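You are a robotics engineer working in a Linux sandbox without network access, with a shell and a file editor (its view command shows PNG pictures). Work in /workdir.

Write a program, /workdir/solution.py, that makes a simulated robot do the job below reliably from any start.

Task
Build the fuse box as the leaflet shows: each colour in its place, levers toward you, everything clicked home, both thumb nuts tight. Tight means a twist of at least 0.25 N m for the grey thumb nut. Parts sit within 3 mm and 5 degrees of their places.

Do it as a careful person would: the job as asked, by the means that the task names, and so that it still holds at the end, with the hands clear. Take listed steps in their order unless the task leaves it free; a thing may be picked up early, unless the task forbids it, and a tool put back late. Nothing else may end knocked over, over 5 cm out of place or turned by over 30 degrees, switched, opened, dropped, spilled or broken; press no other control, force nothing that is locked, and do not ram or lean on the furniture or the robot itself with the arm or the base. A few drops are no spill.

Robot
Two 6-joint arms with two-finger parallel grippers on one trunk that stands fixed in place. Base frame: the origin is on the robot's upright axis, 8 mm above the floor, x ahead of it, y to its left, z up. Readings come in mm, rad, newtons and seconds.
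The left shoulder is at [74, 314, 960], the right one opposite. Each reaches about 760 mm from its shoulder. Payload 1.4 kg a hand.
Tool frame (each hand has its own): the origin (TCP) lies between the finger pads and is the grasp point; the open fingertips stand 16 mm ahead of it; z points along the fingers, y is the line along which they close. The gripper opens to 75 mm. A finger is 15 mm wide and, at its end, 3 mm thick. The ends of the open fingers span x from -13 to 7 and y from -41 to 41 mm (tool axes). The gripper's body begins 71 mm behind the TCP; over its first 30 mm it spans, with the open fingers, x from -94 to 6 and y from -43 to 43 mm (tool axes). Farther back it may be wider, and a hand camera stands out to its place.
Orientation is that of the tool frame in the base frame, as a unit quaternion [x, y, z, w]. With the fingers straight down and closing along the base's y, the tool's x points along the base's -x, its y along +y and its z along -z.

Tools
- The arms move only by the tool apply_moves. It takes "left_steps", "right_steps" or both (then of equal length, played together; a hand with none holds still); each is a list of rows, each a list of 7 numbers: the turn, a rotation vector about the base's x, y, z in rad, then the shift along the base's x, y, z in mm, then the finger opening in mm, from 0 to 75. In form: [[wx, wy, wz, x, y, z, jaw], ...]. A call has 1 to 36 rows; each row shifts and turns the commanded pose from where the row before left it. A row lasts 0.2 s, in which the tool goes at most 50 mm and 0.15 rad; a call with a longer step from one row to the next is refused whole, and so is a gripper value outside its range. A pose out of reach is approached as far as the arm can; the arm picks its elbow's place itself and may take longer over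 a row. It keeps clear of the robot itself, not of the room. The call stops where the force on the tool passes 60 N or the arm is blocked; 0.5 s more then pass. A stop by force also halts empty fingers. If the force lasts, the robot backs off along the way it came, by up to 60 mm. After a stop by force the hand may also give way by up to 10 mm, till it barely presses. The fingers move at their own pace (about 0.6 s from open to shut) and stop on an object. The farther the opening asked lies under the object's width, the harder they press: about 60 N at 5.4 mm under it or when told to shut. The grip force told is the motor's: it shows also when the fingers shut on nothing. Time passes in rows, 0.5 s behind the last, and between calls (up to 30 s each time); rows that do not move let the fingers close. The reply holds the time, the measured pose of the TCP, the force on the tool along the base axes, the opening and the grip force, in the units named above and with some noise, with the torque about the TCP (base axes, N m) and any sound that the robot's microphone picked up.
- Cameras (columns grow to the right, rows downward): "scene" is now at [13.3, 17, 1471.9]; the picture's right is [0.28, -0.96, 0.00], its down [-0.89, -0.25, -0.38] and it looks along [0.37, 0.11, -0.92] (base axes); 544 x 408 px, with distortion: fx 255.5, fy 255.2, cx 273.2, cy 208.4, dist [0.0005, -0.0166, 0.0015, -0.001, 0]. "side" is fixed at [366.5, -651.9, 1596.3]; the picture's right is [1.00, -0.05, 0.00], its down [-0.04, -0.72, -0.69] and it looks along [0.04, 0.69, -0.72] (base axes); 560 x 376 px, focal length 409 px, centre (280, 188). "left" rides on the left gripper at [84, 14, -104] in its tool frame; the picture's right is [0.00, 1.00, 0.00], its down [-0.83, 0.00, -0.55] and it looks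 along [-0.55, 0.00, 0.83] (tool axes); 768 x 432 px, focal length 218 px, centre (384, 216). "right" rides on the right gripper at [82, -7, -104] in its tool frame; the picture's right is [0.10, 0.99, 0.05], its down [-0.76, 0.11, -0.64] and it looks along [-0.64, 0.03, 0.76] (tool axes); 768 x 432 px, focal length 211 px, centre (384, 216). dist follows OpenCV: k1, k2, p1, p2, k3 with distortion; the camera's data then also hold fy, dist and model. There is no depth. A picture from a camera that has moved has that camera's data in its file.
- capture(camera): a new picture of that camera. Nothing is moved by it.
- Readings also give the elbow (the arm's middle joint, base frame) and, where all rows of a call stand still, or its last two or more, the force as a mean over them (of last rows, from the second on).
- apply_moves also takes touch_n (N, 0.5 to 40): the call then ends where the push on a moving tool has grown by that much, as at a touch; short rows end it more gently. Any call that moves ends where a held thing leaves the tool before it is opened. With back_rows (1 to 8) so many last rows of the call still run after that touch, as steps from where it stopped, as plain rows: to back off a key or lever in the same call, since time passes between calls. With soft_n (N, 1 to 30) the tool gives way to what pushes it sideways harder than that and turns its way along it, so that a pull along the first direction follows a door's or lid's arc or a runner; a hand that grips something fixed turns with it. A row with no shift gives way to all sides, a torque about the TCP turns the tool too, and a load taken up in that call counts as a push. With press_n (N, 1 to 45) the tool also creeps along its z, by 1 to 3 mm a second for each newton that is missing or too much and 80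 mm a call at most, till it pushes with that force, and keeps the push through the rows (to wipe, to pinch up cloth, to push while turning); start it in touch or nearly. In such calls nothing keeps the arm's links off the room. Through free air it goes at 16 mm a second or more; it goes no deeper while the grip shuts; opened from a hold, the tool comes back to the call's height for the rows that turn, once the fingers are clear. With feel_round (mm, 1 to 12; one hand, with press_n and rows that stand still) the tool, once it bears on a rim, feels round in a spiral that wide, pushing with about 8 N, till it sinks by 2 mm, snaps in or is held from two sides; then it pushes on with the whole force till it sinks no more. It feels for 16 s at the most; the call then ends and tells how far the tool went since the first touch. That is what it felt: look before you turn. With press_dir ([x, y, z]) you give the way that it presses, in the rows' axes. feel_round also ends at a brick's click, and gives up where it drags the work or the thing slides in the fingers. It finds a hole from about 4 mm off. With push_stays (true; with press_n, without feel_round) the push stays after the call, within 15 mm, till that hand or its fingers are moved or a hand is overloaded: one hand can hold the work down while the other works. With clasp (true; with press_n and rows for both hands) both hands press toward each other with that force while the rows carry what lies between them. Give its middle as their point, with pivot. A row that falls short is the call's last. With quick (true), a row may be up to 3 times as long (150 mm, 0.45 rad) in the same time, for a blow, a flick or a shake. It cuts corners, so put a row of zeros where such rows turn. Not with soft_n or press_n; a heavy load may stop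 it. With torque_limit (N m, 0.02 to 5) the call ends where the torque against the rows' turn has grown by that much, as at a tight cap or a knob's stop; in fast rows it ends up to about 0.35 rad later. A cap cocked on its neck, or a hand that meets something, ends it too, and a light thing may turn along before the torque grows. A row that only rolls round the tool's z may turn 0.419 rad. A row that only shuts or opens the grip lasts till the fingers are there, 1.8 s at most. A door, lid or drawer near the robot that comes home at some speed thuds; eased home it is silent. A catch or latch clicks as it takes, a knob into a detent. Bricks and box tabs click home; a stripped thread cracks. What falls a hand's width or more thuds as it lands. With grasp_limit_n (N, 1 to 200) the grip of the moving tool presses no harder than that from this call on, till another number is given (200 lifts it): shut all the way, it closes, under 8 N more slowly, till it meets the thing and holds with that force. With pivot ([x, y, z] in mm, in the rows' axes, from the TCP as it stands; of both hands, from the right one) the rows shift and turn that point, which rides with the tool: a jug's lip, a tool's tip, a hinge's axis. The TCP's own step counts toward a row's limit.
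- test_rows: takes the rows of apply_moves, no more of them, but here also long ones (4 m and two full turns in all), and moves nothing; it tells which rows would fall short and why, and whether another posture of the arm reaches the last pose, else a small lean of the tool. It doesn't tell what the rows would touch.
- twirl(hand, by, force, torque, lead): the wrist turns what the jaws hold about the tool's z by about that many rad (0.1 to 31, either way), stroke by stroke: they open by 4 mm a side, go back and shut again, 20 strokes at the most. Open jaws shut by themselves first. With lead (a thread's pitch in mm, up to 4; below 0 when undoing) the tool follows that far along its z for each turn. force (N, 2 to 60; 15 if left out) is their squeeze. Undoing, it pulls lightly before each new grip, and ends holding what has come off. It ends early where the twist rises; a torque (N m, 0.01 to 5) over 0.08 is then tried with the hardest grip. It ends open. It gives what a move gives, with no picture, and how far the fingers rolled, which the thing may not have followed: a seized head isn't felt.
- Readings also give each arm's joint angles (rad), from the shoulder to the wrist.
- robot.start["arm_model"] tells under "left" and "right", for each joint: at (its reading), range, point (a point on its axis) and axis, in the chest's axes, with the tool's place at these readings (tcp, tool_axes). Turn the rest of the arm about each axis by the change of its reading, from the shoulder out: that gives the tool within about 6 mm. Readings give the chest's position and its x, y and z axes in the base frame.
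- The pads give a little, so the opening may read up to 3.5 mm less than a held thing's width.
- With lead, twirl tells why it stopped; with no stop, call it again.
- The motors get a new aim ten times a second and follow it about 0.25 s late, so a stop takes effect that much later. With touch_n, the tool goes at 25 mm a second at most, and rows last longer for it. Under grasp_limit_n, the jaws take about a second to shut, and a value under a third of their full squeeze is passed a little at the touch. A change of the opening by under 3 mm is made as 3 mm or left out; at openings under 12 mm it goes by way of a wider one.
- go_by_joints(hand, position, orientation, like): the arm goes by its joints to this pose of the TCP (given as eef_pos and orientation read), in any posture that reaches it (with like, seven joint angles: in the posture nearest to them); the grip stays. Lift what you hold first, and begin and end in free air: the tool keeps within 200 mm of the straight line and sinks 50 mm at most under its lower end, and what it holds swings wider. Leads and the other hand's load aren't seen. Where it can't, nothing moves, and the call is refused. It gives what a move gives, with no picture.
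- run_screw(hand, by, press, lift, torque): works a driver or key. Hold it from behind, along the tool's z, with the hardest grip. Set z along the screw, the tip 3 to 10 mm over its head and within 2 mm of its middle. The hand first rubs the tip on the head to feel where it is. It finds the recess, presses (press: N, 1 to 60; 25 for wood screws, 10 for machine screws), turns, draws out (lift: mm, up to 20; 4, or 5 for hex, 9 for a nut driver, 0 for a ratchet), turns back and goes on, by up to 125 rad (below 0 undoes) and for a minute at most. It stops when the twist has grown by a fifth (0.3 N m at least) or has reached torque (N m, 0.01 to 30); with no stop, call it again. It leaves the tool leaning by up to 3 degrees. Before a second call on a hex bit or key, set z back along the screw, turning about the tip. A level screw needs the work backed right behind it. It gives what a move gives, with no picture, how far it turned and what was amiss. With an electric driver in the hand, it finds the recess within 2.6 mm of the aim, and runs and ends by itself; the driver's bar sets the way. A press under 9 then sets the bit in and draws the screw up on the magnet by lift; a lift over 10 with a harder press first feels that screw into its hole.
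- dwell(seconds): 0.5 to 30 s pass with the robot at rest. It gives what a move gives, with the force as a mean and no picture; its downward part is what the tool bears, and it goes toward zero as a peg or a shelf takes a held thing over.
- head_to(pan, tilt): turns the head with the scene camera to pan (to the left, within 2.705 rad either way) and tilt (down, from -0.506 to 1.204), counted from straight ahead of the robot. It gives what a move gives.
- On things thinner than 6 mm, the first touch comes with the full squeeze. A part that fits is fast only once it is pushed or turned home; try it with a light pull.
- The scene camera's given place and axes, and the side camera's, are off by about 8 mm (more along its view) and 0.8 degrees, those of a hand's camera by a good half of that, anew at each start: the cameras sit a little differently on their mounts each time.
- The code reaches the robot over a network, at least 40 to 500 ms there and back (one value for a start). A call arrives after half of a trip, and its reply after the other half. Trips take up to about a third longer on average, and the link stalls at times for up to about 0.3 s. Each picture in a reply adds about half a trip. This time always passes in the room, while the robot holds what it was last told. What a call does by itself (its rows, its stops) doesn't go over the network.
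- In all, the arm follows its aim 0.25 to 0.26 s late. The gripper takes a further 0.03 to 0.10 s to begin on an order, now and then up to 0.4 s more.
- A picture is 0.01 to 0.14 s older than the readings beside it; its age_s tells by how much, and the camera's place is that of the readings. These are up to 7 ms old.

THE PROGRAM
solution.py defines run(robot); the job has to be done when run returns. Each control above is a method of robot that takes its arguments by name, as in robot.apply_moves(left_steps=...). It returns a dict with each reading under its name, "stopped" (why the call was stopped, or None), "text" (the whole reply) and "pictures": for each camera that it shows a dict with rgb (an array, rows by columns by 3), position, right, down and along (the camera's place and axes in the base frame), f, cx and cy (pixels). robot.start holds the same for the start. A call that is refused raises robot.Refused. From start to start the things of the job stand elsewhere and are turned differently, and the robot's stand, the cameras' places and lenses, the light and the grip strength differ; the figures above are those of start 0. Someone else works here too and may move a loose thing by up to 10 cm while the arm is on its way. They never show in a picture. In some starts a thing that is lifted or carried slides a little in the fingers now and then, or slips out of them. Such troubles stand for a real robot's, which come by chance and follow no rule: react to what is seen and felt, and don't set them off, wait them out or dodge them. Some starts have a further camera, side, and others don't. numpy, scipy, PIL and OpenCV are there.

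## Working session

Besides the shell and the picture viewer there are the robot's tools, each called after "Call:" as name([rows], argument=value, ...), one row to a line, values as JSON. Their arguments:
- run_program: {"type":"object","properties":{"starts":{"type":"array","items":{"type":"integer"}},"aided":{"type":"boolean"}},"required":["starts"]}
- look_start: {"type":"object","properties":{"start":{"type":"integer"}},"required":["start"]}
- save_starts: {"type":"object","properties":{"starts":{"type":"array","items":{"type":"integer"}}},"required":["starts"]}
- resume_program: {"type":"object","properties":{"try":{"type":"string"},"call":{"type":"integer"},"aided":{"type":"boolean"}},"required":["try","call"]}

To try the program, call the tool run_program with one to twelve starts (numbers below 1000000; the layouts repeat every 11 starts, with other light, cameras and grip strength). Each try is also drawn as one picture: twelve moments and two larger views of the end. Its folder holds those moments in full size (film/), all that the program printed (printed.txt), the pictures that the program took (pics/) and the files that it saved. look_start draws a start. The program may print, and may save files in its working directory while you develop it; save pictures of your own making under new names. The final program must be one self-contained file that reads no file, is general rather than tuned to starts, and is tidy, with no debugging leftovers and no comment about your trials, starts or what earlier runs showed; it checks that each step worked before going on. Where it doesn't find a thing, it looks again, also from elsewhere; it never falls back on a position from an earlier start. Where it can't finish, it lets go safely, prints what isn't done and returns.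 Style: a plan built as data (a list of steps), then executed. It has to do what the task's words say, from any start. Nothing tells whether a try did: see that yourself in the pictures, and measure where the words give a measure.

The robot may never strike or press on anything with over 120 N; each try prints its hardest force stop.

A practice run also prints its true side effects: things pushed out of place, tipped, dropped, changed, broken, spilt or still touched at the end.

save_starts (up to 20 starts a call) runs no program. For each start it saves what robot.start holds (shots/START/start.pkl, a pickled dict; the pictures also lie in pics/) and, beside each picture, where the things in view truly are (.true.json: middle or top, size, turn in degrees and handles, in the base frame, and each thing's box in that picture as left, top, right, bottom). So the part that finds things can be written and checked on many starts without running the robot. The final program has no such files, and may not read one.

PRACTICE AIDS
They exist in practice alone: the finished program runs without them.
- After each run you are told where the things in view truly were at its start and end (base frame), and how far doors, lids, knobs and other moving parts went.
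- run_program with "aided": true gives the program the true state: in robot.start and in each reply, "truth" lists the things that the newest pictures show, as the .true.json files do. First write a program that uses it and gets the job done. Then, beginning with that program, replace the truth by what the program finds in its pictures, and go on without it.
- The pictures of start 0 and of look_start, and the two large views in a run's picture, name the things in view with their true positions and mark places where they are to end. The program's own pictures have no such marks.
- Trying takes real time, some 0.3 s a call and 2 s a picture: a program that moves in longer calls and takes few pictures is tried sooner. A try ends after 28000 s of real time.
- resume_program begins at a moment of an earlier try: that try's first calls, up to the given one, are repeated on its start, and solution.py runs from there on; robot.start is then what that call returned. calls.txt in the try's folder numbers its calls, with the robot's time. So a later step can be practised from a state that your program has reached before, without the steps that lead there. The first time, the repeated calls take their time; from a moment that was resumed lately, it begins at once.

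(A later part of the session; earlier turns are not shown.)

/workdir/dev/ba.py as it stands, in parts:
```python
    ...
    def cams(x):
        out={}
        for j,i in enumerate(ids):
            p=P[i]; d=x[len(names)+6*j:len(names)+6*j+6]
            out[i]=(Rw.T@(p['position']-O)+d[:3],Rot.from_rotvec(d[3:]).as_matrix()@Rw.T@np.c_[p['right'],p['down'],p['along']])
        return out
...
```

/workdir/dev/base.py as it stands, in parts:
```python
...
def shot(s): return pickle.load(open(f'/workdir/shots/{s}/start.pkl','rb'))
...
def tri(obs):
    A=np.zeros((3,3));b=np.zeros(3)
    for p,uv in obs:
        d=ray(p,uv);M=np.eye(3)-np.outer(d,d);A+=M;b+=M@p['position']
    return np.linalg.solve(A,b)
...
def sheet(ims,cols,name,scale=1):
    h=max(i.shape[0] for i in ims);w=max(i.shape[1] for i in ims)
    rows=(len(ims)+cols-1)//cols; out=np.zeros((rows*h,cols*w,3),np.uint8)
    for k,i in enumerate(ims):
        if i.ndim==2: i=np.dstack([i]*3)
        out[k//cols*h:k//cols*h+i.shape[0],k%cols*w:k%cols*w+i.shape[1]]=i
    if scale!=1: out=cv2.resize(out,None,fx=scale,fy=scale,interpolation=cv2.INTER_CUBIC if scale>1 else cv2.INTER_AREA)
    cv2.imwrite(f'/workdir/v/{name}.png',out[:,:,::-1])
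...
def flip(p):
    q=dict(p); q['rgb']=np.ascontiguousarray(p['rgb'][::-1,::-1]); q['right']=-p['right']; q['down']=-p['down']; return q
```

View /workdir/v/a.png

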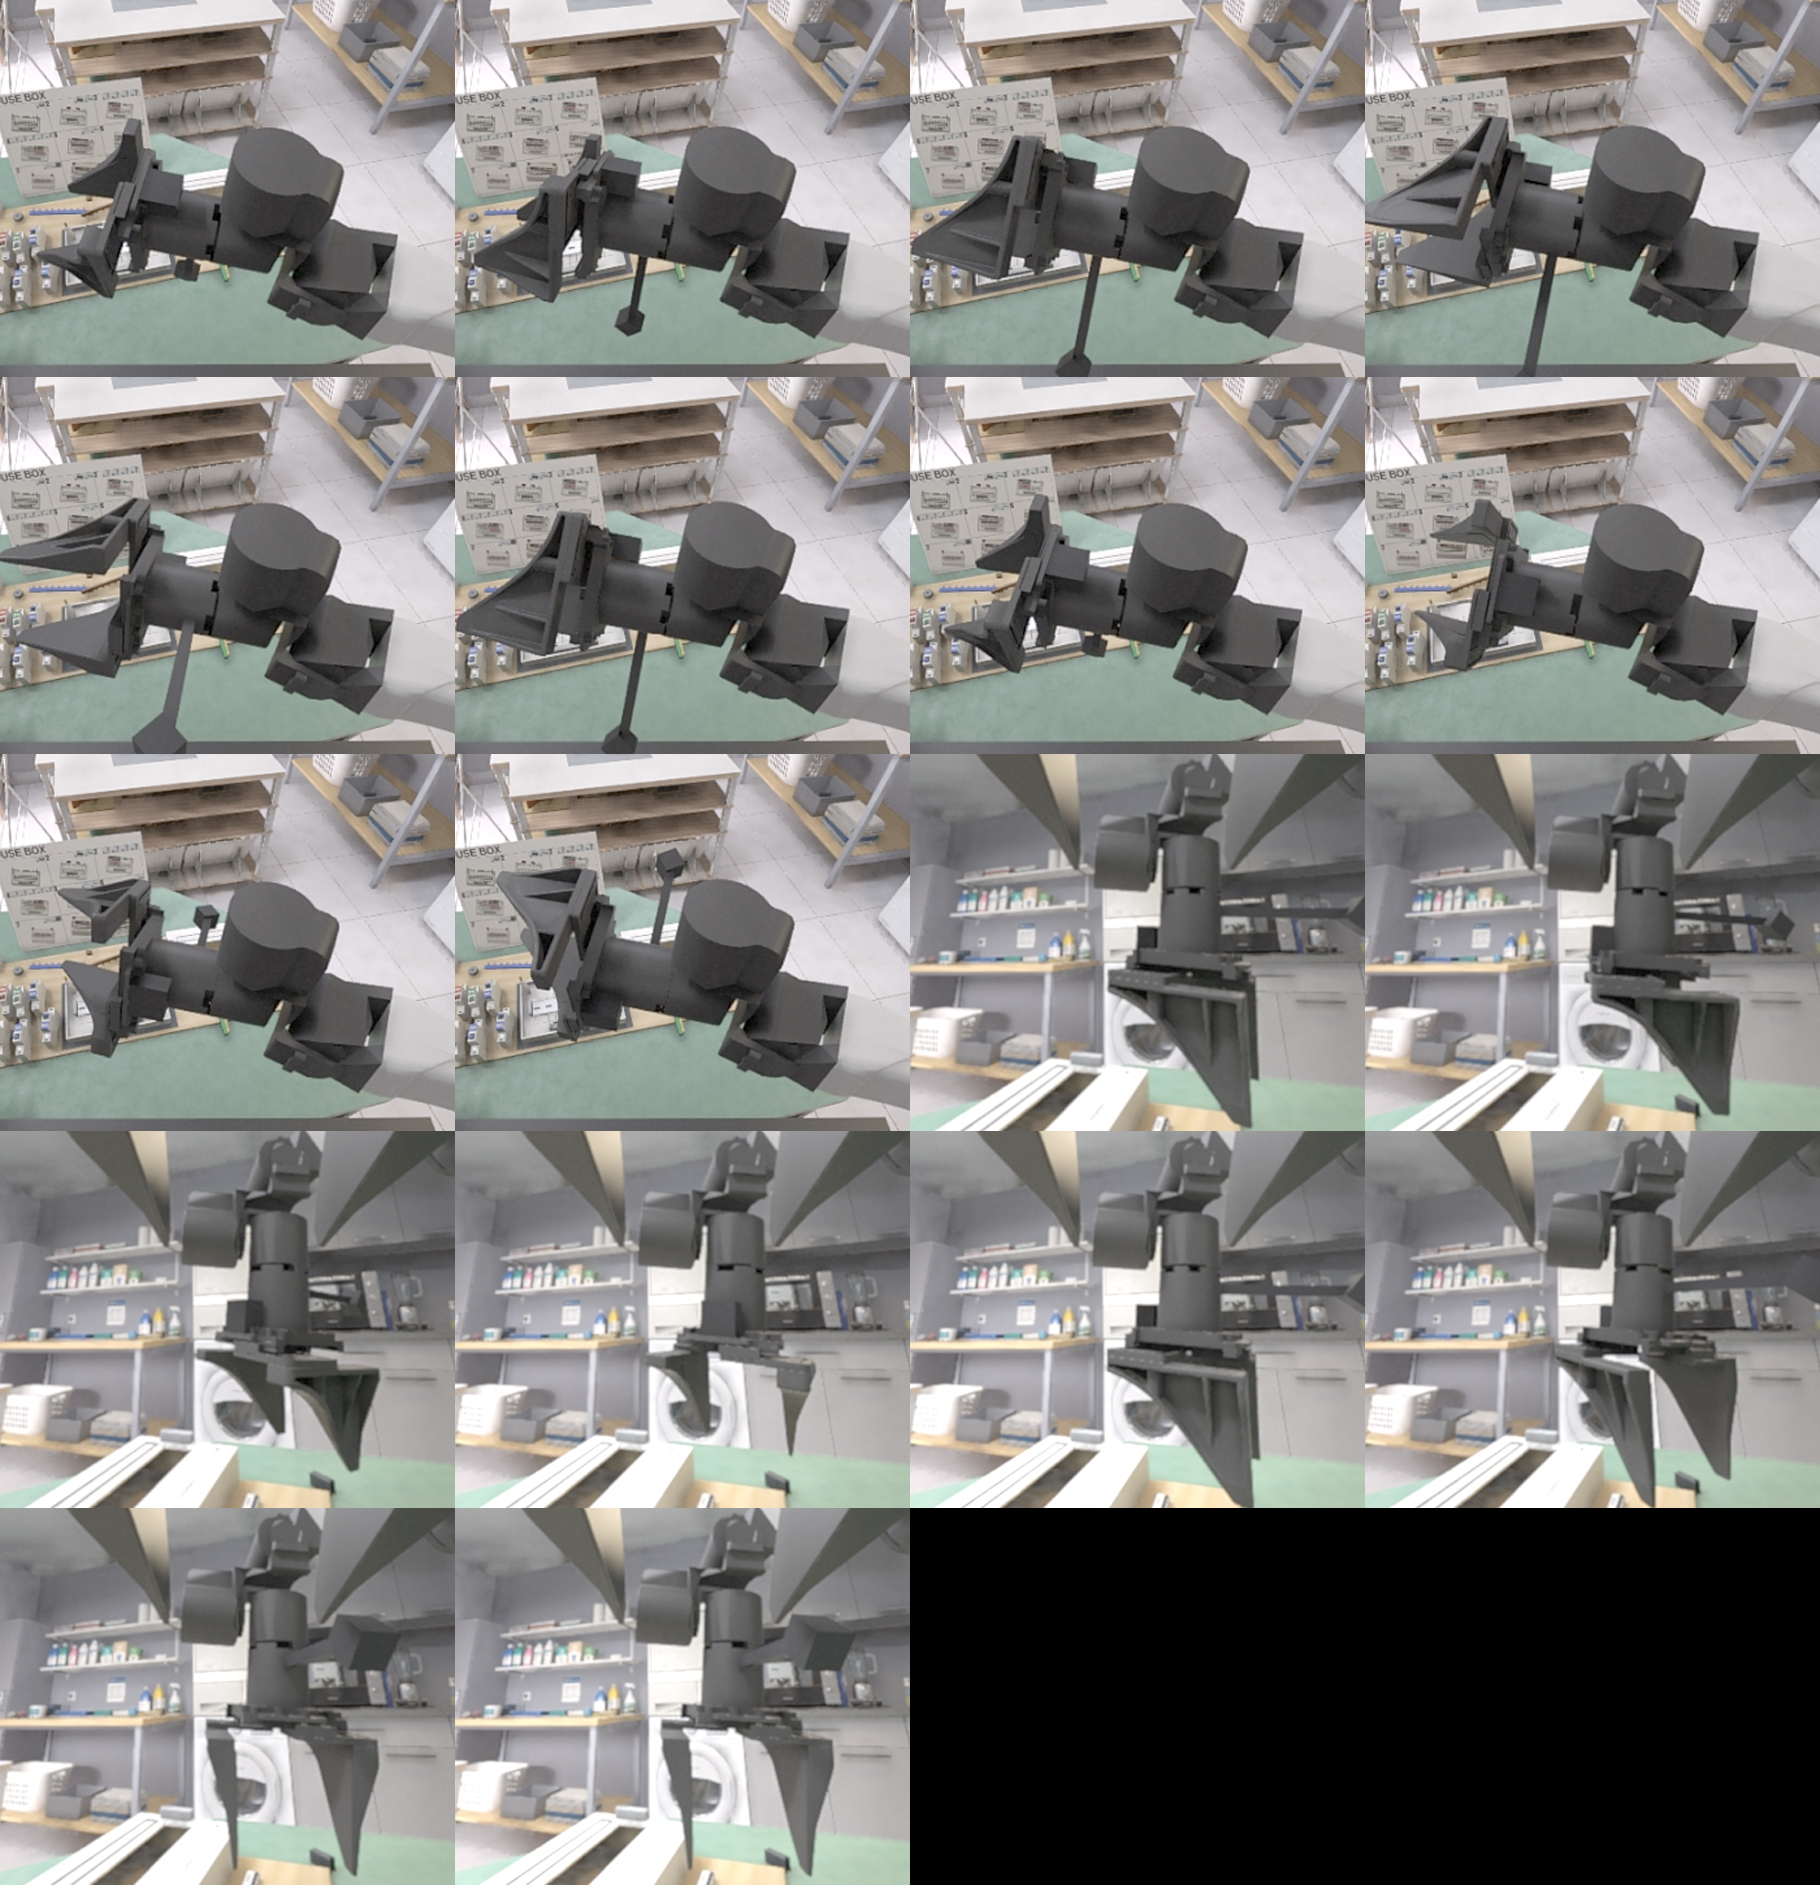

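```bash
cd /workdir; mkdir -p src; cat > src/a_head.py <<'EOF'
"""Builds the fuse box shown on the leaflet with a two-armed robot.

Every thing is known as a solid model.  Models are drawn as a camera would see them and fitted
to the edges in its pictures, which gives the things' poses and corrects the arms' own readings.
The job is a list of steps (PLAN).  For each step a route of grasps is searched that brings the
part from where it lies to its place; the route is carried out by sight and touch, and checked.

Lengths are in mm.  A pose is a 4 x 4 matrix in the robot's base frame.
"""
import itertools
from dataclasses import dataclass, field

import cv2
import numpy as np
from scipy.spatial.transform import Rotation

EOF
cat > src/b_geom.py <<'EOF'

# --------------------------------------------------------------------------------------------
# Poses and solids
# --------------------------------------------------------------------------------------------

UP = np.array([0.0, 0.0, 1.0])
DEG = np.pi / 180


def unit(v):
    return v / np.maximum(np.linalg.norm(v, axis=-1, keepdims=True), 1e-12)


def pose(R=None, p=(0, 0, 0)):
    T = np.eye(4)
    T[:3, 3] = p
    if R is not None:
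        T[:3, :3] = R
    return T


def shift(x, y=None, z=None):
    return pose(p=x if y is None else (x, y, z))


def spin(vector):
    return cv2.Rodrigues(np.asarray(vector, float))[0]


def turn(axis, degrees):
    return pose(spin(np.eye(3)['xyz'.index(axis)] * degrees * DEG))


def twist(v):
    """The pose of a shift (first three numbers) and a rotation vector (last three)."""
    return pose(spin(v[3:6]), v[:3])


def rotvec(R):
    return Rotation.from_matrix(R[:3, :3]).as_rotvec()


def inv(T):
    return pose(T[:3, :3].T, -T[:3, :3].T @ T[:3, 3])


def apply(T, points):
    return np.asarray(points, float) @ T[:3, :3].T + T[:3, 3]


def nudge(T, v):
    """T shifted and turned about its own origin, along the axes that it is given in."""
    return pose(spin(v[3:6]) @ T[:3, :3], T[:3, 3] + v[:3])


def gap(A, B):
    """The nudge that takes A to B."""
    return np.r_[B[:3, 3] - A[:3, 3], rotvec(B[:3, :3] @ A[:3, :3].T)]


def apart(A, B):
    """Distance in mm and angle in degrees between two poses."""
    v = gap(A, B)
    return np.linalg.norm(v[:3]), np.linalg.norm(v[3:]) / DEG


def span(a):
    """A range, given as a pair or as its half width."""
    return (-a, a) if np.isscalar(a) else (min(a), max(a))


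def oblong(x, y, z):
    (x0, x1), (y0, y1) = span(x), span(y)
    return np.array([[x0, y0, z], [x1, y0, z], [x1, y1, z], [x0, y1, z]], float)


def block(x, y, z, paint):
    """A solid is a pair of like rings of corners, and a paint."""
    return oblong(x, y, span(z)[0]), oblong(x, y, span(z)[1]), paint


def decal(x, y, z, paint):
    return block(x, y, (z, z + 0.06), paint)


def drum(x, y, radius, z, paint, sides=16):
    a = np.arange(sides) * 2 * np.pi / sides
    radius *= 2 / (1 + np.cos(np.pi / sides))
    ring = np.c_[x + radius * np.cos(a), y + radius * np.sin(a), np.zeros(sides)]
    return ring + z[0] * UP, ring + z[1] * UP, paint


def moved(T, solids):
    return [(apply(T, a), apply(T, b), paint) for a, b, paint in solids]


class Shape:
    """A rigid union of convex solids, with its faces (outward planes) and edges."""

    def __init__(self, solids, scale=1.0):
        self.solids = [(a * scale, b * scale, paint) for a, b, paint in solids]
        corners, planes, edges, self.paints = [], [], [], []
        self.first_corner, self.first_face = [0], [0]
        for low, high, paint in self.solids:
            n, c, f = len(low), self.first_corner[-1], self.first_face[-1]
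            i, j = np.arange(n), (np.arange(n) + 1) % n
            cap = np.cross(low[1] - low[0], low[2] - low[1])
            normal = unit(np.vstack([np.cross(low[j] - low, high - low), cap, cap]))
            on = np.vstack([low, low[0], high[0]])
            middle = (low + high).mean(0) / 2
            normal *= np.sign(((on - middle) * normal).sum(1))[:, None]
            planes.append(np.c_[normal, -(normal * on).sum(1)])
            corners += [low, high]
            edges += [np.c_[c + i, c + j, f + i, np.full(n, f + n)],
                      np.c_[c + n + i, c + n + j, f + i, np.full(n, f + n + 1)],
                      np.c_[c + j, c + n + j, f + i, f + j]]
            self.paints += [paint] * (n + 2)
            self.first_corner.append(c + 2 * n)
            self.first_face.append(f + n + 2)
        self.corners, self.planes, self.edges = np.vstack(corners), np.vstack(planes), np.vstack(edges)
        self.colours = np.array([PAINTS[paint] for paint in self.paints], np.float32)
        self.low, self.high = self.corners.min(0), self.corners.max(0)
        self.middle = (self.low + self.high) / 2
        self.radius = np.linalg.norm(self.high - self.middle)
        lows = np.minimum.reduceat(self.corners, self.first_corner[:-1])
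        highs = np.maximum.reduceat(self.corners, self.first_corner[:-1])
        thick = (highs - lows).min(1) > 0.5
        self.boxes = ((lows + highs)[thick] / 2, (highs - lows)[thick] / 2)

EOF
cat > src/d_see.py <<'EOF'

# --------------------------------------------------------------------------------------------
# Drawing models and fitting them to pictures
# --------------------------------------------------------------------------------------------

class View:
    """A picture without distortion and the pose of its camera (x right, y down, z ahead)."""

    def __init__(self, picture):
        rgb = np.asarray(picture['rgb'])
        self.f, self.centre = picture['f'], np.array([picture['cx'], picture['cy']])
        if picture.get('dist') is not None:
            cx, cy = self.centre - 0.5
            given = np.array([[self.f, 0, cx], [0, picture.get('fy', self.f), cy], [0, 0, 1]])
            plain = np.array([[self.f, 0, cx], [0, self.f, cy], [0, 0, 1]])
            rgb = cv2.undistort(rgb, given, np.asarray(picture['dist'], float), None, plain)
        self.raw = rgb.astype(np.float32)
        self.rgb = self.raw
        self.size = np.array(rgb.shape[1::-1])
        axes = np.c_[picture['right'], picture['down'], picture['along']]
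        self.told = pose(Rotation.from_matrix(axes).as_matrix(), picture['position'])
        self.pose = self.told

    def pixels(self, local):
        return local[..., :2] / np.maximum(local[..., 2:], 1e-3) * self.f + self.centre

    def project(self, points):
        return self.pixels(apply(inv(self.pose), points))

    def on_level(self, pixels, z):
        """Where the rays through these pixels meet the level z."""
        flat = (np.asarray(pixels, float) - self.centre) / self.f
        ray = np.concatenate([flat, np.ones_like(flat[..., :1])], -1) @ self.pose[:3, :3].T
        return self.pose[:3, 3] + ray * (z - self.pose[2, 3]) / np.minimum(ray[..., 2:], -1e-3)

    def window(self, items, margin):
        """The part of the picture that holds the items, as two corners."""
        local = np.vstack([apply(inv(self.pose) @ T, shape.corners) for shape, T in items])
        pixels = self.pixels(local)
        low = np.clip(np.floor(pixels.min(0) - margin), 0, self.size - 2)
        high = np.clip(np.ceil(pixels.max(0) + margin), low + 2, self.size)
        return low.astype(int), high.astype(int)


class Drawing:
    """Items (shape, pose) as a view would show them: the face seen in each pixel, and colours."""

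    def __init__(self, view, items, window=None, fine=2):
        self.view, self.items, self.fine = view, items, fine
        self.low, high = window or (np.zeros(2, int), view.size)
        size = (high - self.low) * fine
        rays = [((self.low[k] + (np.arange(size[k]) + 0.5) / fine - view.centre[k]) / view.f)
                .astype(np.float32) for k in (0, 1)]
        nearness = np.zeros(size[::-1], np.int32)
        base = np.zeros(size[::-1], np.int32)
        colours, self.first = [np.array([PAINTS['unknown']], np.float32)], [1]
        for shape, T in items:
            self._draw(shape, inv(view.pose) @ T, rays, nearness, base)
            rise = shape.planes[:, :3] @ T[2, :3]
            colours.append(shape.colours * (0.58 + np.where(rise > 0, 0.42, 0.15) * rise)[:, None])
            self.first.append(self.first[-1] + len(shape.planes))
        self.face = base + (nearness & 31)
        image = np.take(np.vstack(colours).astype(np.uint8), self.face, axis=0)
        image = cv2.resize(image, tuple(high - self.low), interpolation=cv2.INTER_AREA)
        self.rgb = cv2.GaussianBlur(image.astype(np.float32), (0, 0), 0.6)

    def _draw(self, shape, M, rays, nearness, base):
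        """Casts rays at each solid.  The low bits of an inverse depth hold the face's number."""
        local = apply(M, shape.corners)
        pixels = (self.view.pixels(local) - self.low) * self.fine
        starts, size = shape.first_corner[:-1], nearness.shape[::-1]
        lows = np.clip(np.minimum.reduceat(pixels, starts) - 1, 0, size).astype(int)
        highs = np.clip(np.maximum.reduceat(pixels, starts) + 1, 0, size).astype(int)
        normal = shape.planes[:, :3] @ M[:3, :3].T
        offset = shape.planes[:, 3] - normal @ M[:3, 3]
        slope = (-normal / np.where(abs(offset) < 1e-3, 1e-3, offset)[:, None]).astype(np.float32)
        shown = (highs > lows).all(1) & (np.maximum.reduceat(local[:, 2], starts) > 5)
        for s in np.flatnonzero(shown):
            (u0, v0), (u1, v1), f0 = lows[s], highs[s], shape.first_face[s]
            across, down = rays[0][u0:u1], rays[1][v0:v1, None]
            enter, leave = None, np.float32(0)
            for f in range(f0, shape.first_face[s + 1]):
                level = slope[f, 0] * across + (slope[f, 1] * down + slope[f, 2])
                if offset[f] > 0:
                    level = level.view(np.int32) & ~31 | (f - f0)
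                    enter = level if enter is None else np.minimum(enter, level, out=enter)
                else:
                    leave = np.maximum(level, leave, out=level)
            if enter is not None:
                hit = (enter.view(np.float32) > leave) & (enter > nearness[v0:v1, u0:u1])
                np.copyto(nearness[v0:v1, u0:u1], enter, where=hit)
                np.copyto(base[v0:v1, u0:u1], self.first[-1] + f0, where=hit)

    def face_at(self, pixels):
        at = np.clip((pixels - self.low) * self.fine, 0, np.array(self.face.shape[::-1]) - 1).astype(int)
        return self.face[at[..., 1], at[..., 0]]

    def mask(self, index):
        face = self.face[::self.fine, ::self.fine]
        return (face >= self.first[index]) & (face < self.first[index + 1])


def sample(image, pixels):
    pixels = (pixels - 0.5).astype(np.float32)
    return cv2.remap(image, pixels[..., 0], pixels[..., 1], cv2.INTER_LINEAR, borderMode=cv2.BORDER_REPLICATE)


def slopes(image, pixels, normal, reach):
    """The change of brightness and hue along short lines that cross edges."""
    line = pixels[:, None] + np.arange(-reach - 0.5, reach + 1)[:, None] * normal[:, None]
    along = normal[:, None, ::-1] * [1, -1]
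    profile = sum(sample(image, line + k * along) for k in (-1, 0, 1)) / 3
    return np.diff(np.log(profile + 25), axis=1) @ HUE_AXES


HUE_AXES = np.array([[0.58, 0.58, 0.58], [0.9, -0.9, 0], [0.5, 0.5, -1.0]], np.float32).T
TAPER = np.array([0.15, 0.55, 0.9, 1, 0.9, 0.55, 0.15], np.float32)


class Edges:
    """Points on an item's drawn edges, each with the three likeliest places of it in the picture."""

    def __init__(self, drawing, index, reach, spacing=3.0):
        self.view = view = drawing.view
        shape, T = drawing.items[index]
        M = inv(view.pose) @ T
        local = apply(M, shape.corners)
        facing = shape.planes @ inv(M)[:, 3] > 0
        edges = shape.edges[facing[shape.edges[:, 2:]].any(1)]
        a, b = local[edges[:, 0]], local[edges[:, 1]]
        length = np.linalg.norm(np.cross(b - a, unit(a + b)), axis=1) * view.f / np.maximum((a + b)[:, 2] / 2, 60)
        count = np.maximum(np.round(length / spacing), length > 1.2).astype(int)
        edges = np.repeat(edges, count, axis=0)
        share = (np.arange(len(edges)) - np.repeat(np.cumsum(count) - count, count) + 0.5) / np.repeat(count, count)
        a, b = local[edges[:, 0]], local[edges[:, 1]]
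        at = a + share[:, None] * (b - a)
        pixels = view.pixels(at)
        normal = unit(view.pixels(at + 0.01 * unit(b - a)) - pixels)[:, ::-1] * [1, -1]
        sides = [drawing.face_at(pixels + k * 0.6 * normal) - drawing.first[index] for k in (-1, 1)]
        keep = (at[:, 2] > 15) & (pixels > 4).all(1) & (pixels < view.size - 4).all(1) & (sides[0] != sides[1])
        keep &= np.any([side == edges[:, k] for side in sides for k in (2, 3)], axis=0)
        keep = np.flatnonzero(keep)
        if len(keep):
            drawn = slopes(drawing.rgb, pixels[keep] - drawing.low, normal[keep], 4)
            strength = np.linalg.norm(drawn, axis=2)
            clear = strength[:, 3:6].max(1) > np.maximum(0.05, 0.45 * strength[:, 2:7].max(1))
            keep, drawn = keep[clear], drawn[clear]
        self.ends, self.share = edges[keep, :2], share[keep, None]
        self.points = shape.corners[self.ends[:, 0]] * (1 - self.share) + shape.corners[self.ends[:, 1]] * self.share
        self.normal, self.pixels = normal[keep], pixels[keep]
        self.places = self.trust = np.zeros((0, 3))
        if len(keep):
            self._match(drawn, slopes(view.rgb, self.pixels, self.normal, reach + 4))

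    def _match(self, drawn, seen):
        model = drawn[:, 1:-1]
        power = np.einsum('ntc,ntc,t->n', model, model, TAPER)[:, None]

        def likeness(profile):
            parts = np.lib.stride_tricks.sliding_window_view(profile, 7, axis=1)
            energy = np.einsum('ndct,ndct,t->nd', parts, parts, TAPER)
            return np.einsum('ndct,ntc->nd', parts, model * TAPER[:, None]), energy

        def summit(c):
            bend = np.minimum(c[:, :-2] - 2 * c[:, 1:-1] + c[:, 2:], -1e-6)
            return np.clip((c[:, :-2] - c[:, 2:]) / (2 * bend), -0.8, 0.8)

        c, energy = likeness(seen)
        inner = c[:, 1:-1]
        agree = np.clip(inner / np.sqrt(power * (energy[:, 1:-1] + 0.002)), 0, 1)
        trust = agree ** 3 * np.clip(inner / power / 0.5, 0, 1) * np.clip(inner / np.sqrt(power) / 0.15, 0, 1)
        trust *= (inner >= c[:, :-2]) & (inner > c[:, 2:])
        places = np.arange(inner.shape[1]) - inner.shape[1] // 2 + summit(c) - summit(likeness(drawn)[0])
        best = np.argsort(-trust, axis=1)[:, :3]
        self.trust = np.take_along_axis(trust, best, 1)
        self.places = np.take_along_axis(places, best, 1) + (self.pixels * self.normal).sum(1)[:, None]

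    def misses(self, M, slack):
        """For a pose in the camera's frame: each point's miss, its weight, and the miss's gradient."""
        local = apply(M, self.points)
        depth = np.maximum(local[:, 2:], 5)
        off = self.places - (self.view.pixels(local) * self.normal).sum(1)[:, None]
        odds = self.trust * np.exp(-0.5 * (off / slack) ** 2)
        total = odds.sum(1)
        miss = (odds * off).sum(1) / (total + 1e-9)
        weight = total / (total + 0.1) * (odds * self.trust).sum(1) / (total + 1e-9)
        slope = np.c_[self.normal, -(self.normal * local[:, :2] / depth).sum(1)] * self.view.f / depth
        return miss, weight, (slope[:, :, None] * np.c_[self.points, np.ones(len(local))][:, None]).reshape(-1, 12)


EDGE_NOISE = 1.2    # px; wide, because neighbouring points of an edge err together


def adjust(edge_sets, poses_of, x, spread, reach):
    """Fits numbers x, a priori zero within `spread`, so that the edges fall on their places.

    poses_of(x) gives each set's pose in its camera's frame.  Returns x, the information that the
    pictures hold on it, and for each set the summed weight of the points that found an edge.
    """
    spread = np.asarray(spread, float)
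    start, steps = np.array(poses_of(x)), np.diag(np.minimum(spread, 1.0) * 1e-3)
    change = np.stack([(np.array(poses_of(x + step)) - start)[:, :3].reshape(-1, 12) / step.max()
                       for step in steps], -1)
    for slack in np.r_[np.geomspace(max(reach * 0.6, 0.9), 0.8, 7), 0.7, 0.7]:
        information, pull, support = np.zeros((len(x), len(x))), np.zeros(len(x)), []
        for edges, M, dM in zip(edge_sets, poses_of(x), change):
            miss, weight, slope = edges.misses(M, slack)
            J = slope @ dM / EDGE_NOISE
            information += J.T @ (J * weight[:, None])
            pull += J.T @ (weight * miss) / EDGE_NOISE
            support.append(weight.sum())
        x = x + np.linalg.solve(information + np.diag(spread ** -2), pull - x / spread ** 2)
    return x, information, support

EOF
cat > dev/models0.py <<'EOF'
PAINTS=dict(unknown=(140,140,140),white=(232,230,226),table=(105,150,125),wood=(212,176,124),mat=(72,78,90),steel=(180,184,196),
 grey=(158,161,168),slate=(112,116,126),black=(42,42,45),ink=(80,80,82),brass=(200,160,70),copper=(205,125,65),red=(195,52,48),blue=(55,90,195),
 yellow=(235,200,55),green=(45,135,70),orange=(250,135,45),brown=(125,72,40),hand=(52,52,54))
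BOX=dict(W=124,D=81.8,H=20.3,t=3.3,m=29.1,m2=57.6,L=96.2,L2=102.8,rw=17.1,r=9.4,sp=29.1,sl=7.3,sw=2.6,p=17.4,t0=25.,t1=40.6,tw=.7,sy=18.7,sz=24.5,E=54.,E2=58.2,ey=-60.9,ew=7.3,ez=24.3,bw=6.,bz=14.,c1=38.8,c2=48.3,cw=6.6,cw2=9.,cz=20.4,px=108.4,py=60.,pr=7.,pz=58.,sr=3.,stz=76.,F=5.,MW=138.,MD=96.,MZ=1.,my=0.)
def box(W,D,H,t,m,m2,L,L2,rw,r,sp,sl,sw,p,t0,t1,tw,sy,sz,E,E2,ey,ew,ez,bw,bz,c1,c2,cw,cw2,cz,px,py,pr,pz,sr,stz,F,MW,MD,MZ,my):
    s=[block(MW,(my-MD,my+MD),(0,MZ),'mat'),block(W-.8,D-.8,(MZ,F),'white'),block(W,(-D,-D+t),(F,H),'white'),block(m,(D-t,D),(F,H),'white'),
       block(L,rw,(r-1,r),'steel'),block(E,(ey-bw,ey+bw),(F,bz),'grey')]
    for k in(-1,1):
        s+=[block((k*W,k*(W-t)),D-t,(F,H),'white'),block((k*m2,k*W),(D-t,D),(F,H),'white'),block((k*L,k*L2),sy,(F,sz),'grey'),block((k*E,k*E2),(ey-ew,ey+ew),(F,ez),'grey'),
            drum(k*px,py,pr,(F,pz),'white'),drum(k*px,py,sr,(pz,stz),'brass',8)]
        s+=[block((k*c1,k*c2),(ey+j*cw,ey+j*cw2),(F,cz),'grey') for j in(-1,1)]
        s+=[decal(((i-3.5)*p-tw,(i-3.5)*p+tw),(k*t0,k*t1),F+.3,'ink') for i in range(9)]
    s+=[decal((i*sp-sl,i*sp+sl),sw,r,'black') for i in range(-3,4)]
    return s
BOARD=dict(x0=-385.,x1=445.,y0=-110.,y1=205.,zt=-8.5)
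def board(x0,x1,y0,y1,zt): return [block((x0,x1),(y0,y1),(zt,0),'wood')]
def table(): return [block((-650,650),(-400,500),(-30,-8.5),'table')]
FINGER=dict(zt=16.,xh=6.5,xh3=6.5,xl0=-4.,xl1=-16.,xl2=-35.,xl3=-55.,xl4=-80.,yo0=2.5,yo1=5.,yo2=12.,yo3=19.,yo4=22.,yi=1.5,z4=-63.,yi0=0.)
def finger(k,w,zt,xh,xh3,xl0,xl1,xl2,xl3,xl4,yo0,yo1,yo2,yo3,yo4,yi,z4,yi0):
    Z=[zt,0,-25,-48,z4]
    R=[oblong((xl,xh+(xh3-xh)*(16-z)/64),(k*(w/2+yi0+yi*(16-z)/64),k*(w/2+yo)),z) for z,xl,yo in zip(Z,[xl0,xl1,xl2,xl3,xl4],[yo0,yo1,yo2,yo3,yo4])]
    return [(R[i+1],R[i],'hand') for i in range(4)]
def gripper(w,**P): return finger(1,w,**P)+finger(-1,w,**P)
def palm(): return [block((-94,8),45,(-92,-64),'hand'),drum(-44,0,29,(-195,-92),'hand')]
EOF
cat > dev/lib.py <<'EOF'
import sys,time; sys.path.insert(0,'/workdir/dev')
from base import *
for f in ['src/a_head.py','src/b_geom.py','dev/models0.py','src/d_see.py']: exec(compile(open('/workdir/'+f).read(),f,'exec'))
def loadviews(run):
    out=[]; last=None
    for r in pickle.load(open(glob.glob(f'/workdir/runs/{run:03d}_*')[0]+'/log.pkl','rb')):
        for c,p in r['pictures'].items():
            v=View(flip(p) if c in('left','right') else p); v.cam=c; v.r=r; out.append(v)
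    return out
def overlay(v,E,s=2,win=None,Ms=None):
    o=cv2.resize(v.rgb.astype(np.uint8),None,fx=s,fy=s,interpolation=cv2.INTER_CUBIC)
    for j,e in enumerate(E):
        off=e.places-(e.pixels*e.normal).sum(1)[:,None]; g=(e.trust*np.exp(-.5*off**2)).max(1) if len(off) else []
        for p,q in zip(e.pixels,g): cv2.circle(o,(int((p[0]*s-.5)*16),int((p[1]*s-.5)*16)),16 if s>=2 else 8,(0,255,0) if q>.25 else (255,0,0),-1,cv2.LINE_AA,4)
    if win: o=o[int(win[1]*s):int(win[3]*s),int(win[0]*s):int(win[2]*s)]
    return o
EOF
cat > /tmp/a.py <<'EOF'
exec(open('/workdir/dev/lib.py').read())
V=loadviews(6); print(V[1].r.keys())
C=pickle.load(open('/tmp/cams.pkl','rb')); ims=[]
for i in(1,10):
    v=V[i]; v.pose=pose(C[i][1],C[i][0])
    items=[(Shape(box(**BOX)),np.eye(4)),(Shape(board(**BOARD)),np.eye(4)),(Shape(table()),np.eye(4))]
    t=time.time(); d=Drawing(v,items); print(time.time()-t); e=Edges(d,0,4); print(time.time()-t,len(e.points))
    x,H,sup=adjust([e],lambda x:[inv(nudge(v.pose,x))],np.zeros(6),[10,10,10,.1,.1,.1],4); print(x,sup,time.time()-t,np.sqrt(np.diag(np.linalg.inv(H))))
    ims+=[overlay(v,[e],2,(100,130,720,432))]
ims.append(d.rgb.astype(np.uint8)[130:])
sheet(ims,1,'a')
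EOF
python3 /tmp/a.py
```

```text
dict_keys(['stopped', 'text', 'taken', 'pictures', 'tag'])
0.05572795867919922
0.06475210189819336 2285
[ 0.016 -0.288 -0.114  0.005  0.    -0.   ] [np.float64(848.0398822303491)] 0.06928205490112305 [0.196 0.213 0.108 0.001 0.001 0.   ]
0.04333949089050293
0.05032992362976074 1671
[ 0.485  1.347  0.582 -0.005  0.005 -0.001] [np.float64(608.9390503284201)] 0.05385637283325195 [0.256 0.271 0.104 0.002 0.002 0.001]
```

View /workdir/v/a.png

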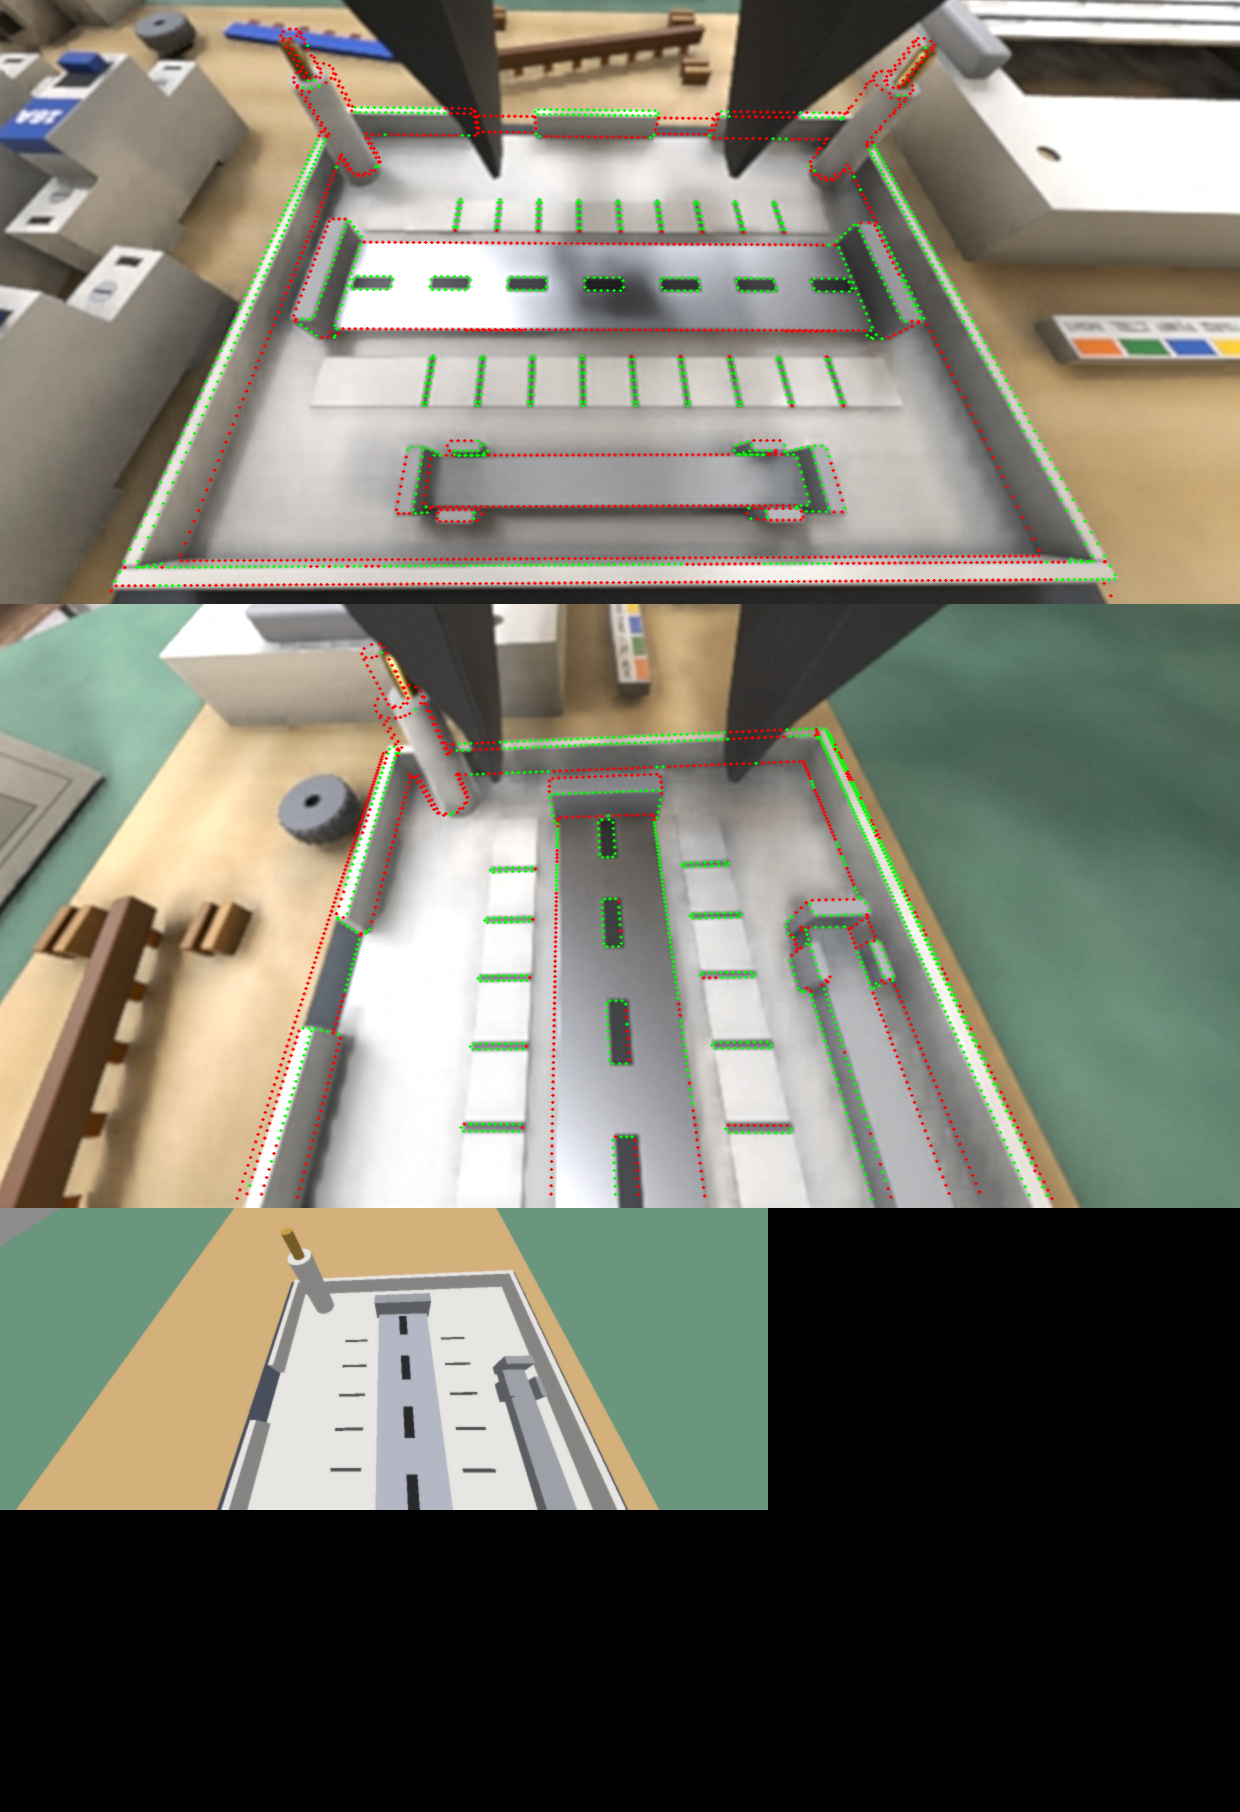

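```bash
cd /workdir; cat > dev/fit.py <<'EOF'
exec(open('/workdir/dev/lib.py').read())
class Th:
    def __init__(s,fn,P,T,spread=None,args=(),use=True,only=None):
        s.fn,s.P,s.T,s.args,s.use,s.only=fn,P,T,args,use,only; s.spread=None if spread is None else np.array(spread,float)
    def shape(s,P=None): return Shape(s.fn(*s.args,**(P or s.P)))
def gfit(views,things,free,reaches,camspread=(20,20,20,.1,.1,.1),psig=3.,extra=None,verbose=True):
    """free: list of (dict,key)"""
    for reach in reaches:
        n=0; ci={}; ti={}; sp=[]; x0=[]
        for v in views:
            if camspread is not None: ci[id(v)]=n; n+=6; sp+=list(camspread); x0+=list(gap(getattr(v,'prior',v.pose),v.pose))
        for t in things:
            if t.spread is not None: ti[id(t)]=n; n+=6; sp+=list(t.spread); x0+=[0]*6
        p0=n; n+=len(free); sp=np.array(sp+[psig]*len(free)); x0=np.array(x0+[0.]*len(free))
        shapes={id(t):t.shape() for t in things}; dsh={}
        for t in things:
            dsh[id(t)]=[(p0+j,(t.shape({**P,k:P[k]+.01}).corners-shapes[id(t)].corners)/.01) for j,(P,k) in enumerate(free) if P is t.P]
        sets=[]
        for v in views:
            ts=[t for t in things if t.only is None or v in t.only]
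            d=Drawing(v,[(shapes[id(t)],t.T) for t in ts]+(extra(v) if extra else [])); v.E=[]
            for j,t in enumerate(ts):
                if not t.use: continue
                e=Edges(d,j,reach); v.E.append(e)
                if len(e.points): sets.append((v,t,e,e.points.copy(),[(k,dc[e.ends[:,0]]*(1-e.share)+dc[e.ends[:,1]]*e.share) for k,dc in dsh[id(t)]]))
        x=np.zeros(n)
        def Mof(v,t,a,b): return inv(nudge(v.pose,a))@nudge(t.T,b)
        for slack in np.r_[np.geomspace(max(reach*.6,.9),.8,5),.7]:
            H=np.diag(sp**-2.); g=-(x+x0)/sp**2; tot=0; cnt=0; ss=0
            for v,t,e,P0,dP in sets:
                e.points=P0+sum(d*x[k] for k,d in dP) if dP else P0
                a=x[ci[id(v)]:][:6] if id(v) in ci else np.zeros(6); b=x[ti[id(t)]:][:6] if id(t) in ti else np.zeros(6)
                M=Mof(v,t,a,b); miss,w,sl=e.misses(M,slack); cols=[];J=[]
                for k in range(6):
                    h=np.eye(6)[k]*1e-4
                    if id(v) in ci: cols.append(ci[id(v)]+k); J.append(sl@((Mof(v,t,a+h,b)-M)[:3].ravel()/1e-4))
                    if id(t) in ti: cols.append(ti[id(t)]+k); J.append(sl@((Mof(v,t,a,b+h)-M)[:3].ravel()/1e-4))
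                gl=sl.reshape(-1,3,4)[:,:,3]@M[:3,:3]
                for k,d in dP: cols.append(k); J.append((gl*d).sum(1))
                J=np.array(J).T; H[np.ix_(cols,cols)]+=J.T@(J*w[:,None]); g[cols]+=J.T@(w*miss); tot+=w.sum(); cnt+=len(w); ss+=(w*miss**2).sum()
                e.w=w
            x+=np.linalg.solve(H,g)
        for v in views:
            if id(v) in ci: v.pose=nudge(v.pose,x[ci[id(v)]:][:6])
        for t in things:
            if id(t) in ti: t.T=nudge(t.T,x[ti[id(t)]:][:6])
        for j,(P,k) in enumerate(free): P[k]=float(P[k]+x[p0+j])
    sd=np.sqrt(np.diag(np.linalg.inv(H)))[p0:]
    if verbose: print('support',round(tot/cnt,3),'rms',round(np.sqrt(ss/tot),3),' '.join(f'{k}={P[k]:.2f}'+(f'(±{s:.1f})' if s>.25 else '') for (P,k),s in zip(free,sd)))
def toolpose(r,h): return pose(Rotation.from_quat(r[h+'_orientation']).as_matrix(),r[h+'_eef_pos'])
EOF
cat > /tmp/a.py <<'EOF'
exec(open('/workdir/dev/fit.py').read())
V=[]
for f in sorted(glob.glob('shots/*')):
    d=shot(int(f[6:]))
    for h in('left','right'):
        v=View(flip(d['pictures'][h])); v.pose=v.prior=inv(toolpose(d,h))@v.told; v.h=h; V.append(v)
for h in('left','right'):
    A=np.array([np.r_[v.pose[:3,3],np.degrees(gap(V[0].pose,v.pose)[3:]),v.f] for v in V if v.h==h]); print(A.mean(0),A.std(0),A.min(0),A.max(0))
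t=Th(gripper,FINGER,np.eye(4),args=(74.9,))
ex=lambda v:[(Shape(palm()),np.eye(4))]
cs=(3,3,3,.006,.006,.006)
gfit(V,[t],[],[12,6],cs,extra=ex)
fr=[(FINGER,k) for k in FINGER if k not in('z4','zt','yi0')]
for it in range(3): gfit(V,[t],fr,[5,3],cs,extra=ex)
A=np.array([gap(v.prior,v.pose) for v in V]); A[:,3:]/=DEG; print(A.mean(0),A.std(0),abs(A).max(0))
sheet([overlay(v,v.E,2,(220,40,600,280)) for v in V[:6]],2,'a')
EOF
python3 /tmp/a.py
```

```text
[  82.157    6.262 -104.192    0.183   -4.22     4.667  200.619] [ 2.968  3.735  1.878  2.329  2.955  3.136 13.727] [  72.327    0.636 -107.293   -4.717   -8.753   -1.109  179.7  ] [  87.613   12.885 -100.972    5.019    1.014   12.092  220.7  ]
[  81.995   -7.97  -104.226    0.044   -3.971   -5.428  198.504] [ 2.529  2.785  1.74   2.549  2.543  3.026 14.776] [  77.558  -12.016 -107.364   -5.11    -8.798  -12.475  175.7  ] [  86.631   -1.252 -101.232    4.675   -0.082    0.262  220.7  ]
support 0.403 rms 0.76 
support 0.542 rms 0.465 xh=5.95(±0.4) xh3=11.14(±0.4) xl0=-4.12(±0.5) xl1=-17.41(±0.4) xl2=-31.72(±0.5) xl3=-44.45(±0.6) xl4=-79.27(±3.0) yo0=2.38 yo1=3.25 yo2=8.43 yo3=16.80 yo4=19.84 yi=-1.04
support 0.528 rms 0.453 xh=8.33(±0.4) xh3=11.40(±0.4) xl0=-4.90(±0.5) xl1=-17.09(±0.4) xl2=-30.94(±0.5) xl3=-43.39(±0.6) xl4=-78.54(±3.0) yo0=0.80 yo1=2.02 yo2=7.65 yo3=16.88 yo4=20.17 yi=-1.38
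support 0.526 rms 0.476 xh=10.01(±0.4) xh3=11.25(±0.4) xl0=-5.03(±0.5) xl1=-16.92(±0.4) xl2=-30.43(±0.4) xl3=-42.64(±0.6) xl4=-77.56(±3.0) yo0=-0.33 yo1=1.14 yo2=7.24 yo3=17.15 yo4=20.79 yi=-1.63
[-0.014 -0.062  1.264  0.005  0.02  -0.009] [3.252 2.987 3.9   0.295 0.213 0.342] [8.174 7.669 9.243 0.822 0.526 0.641]
```

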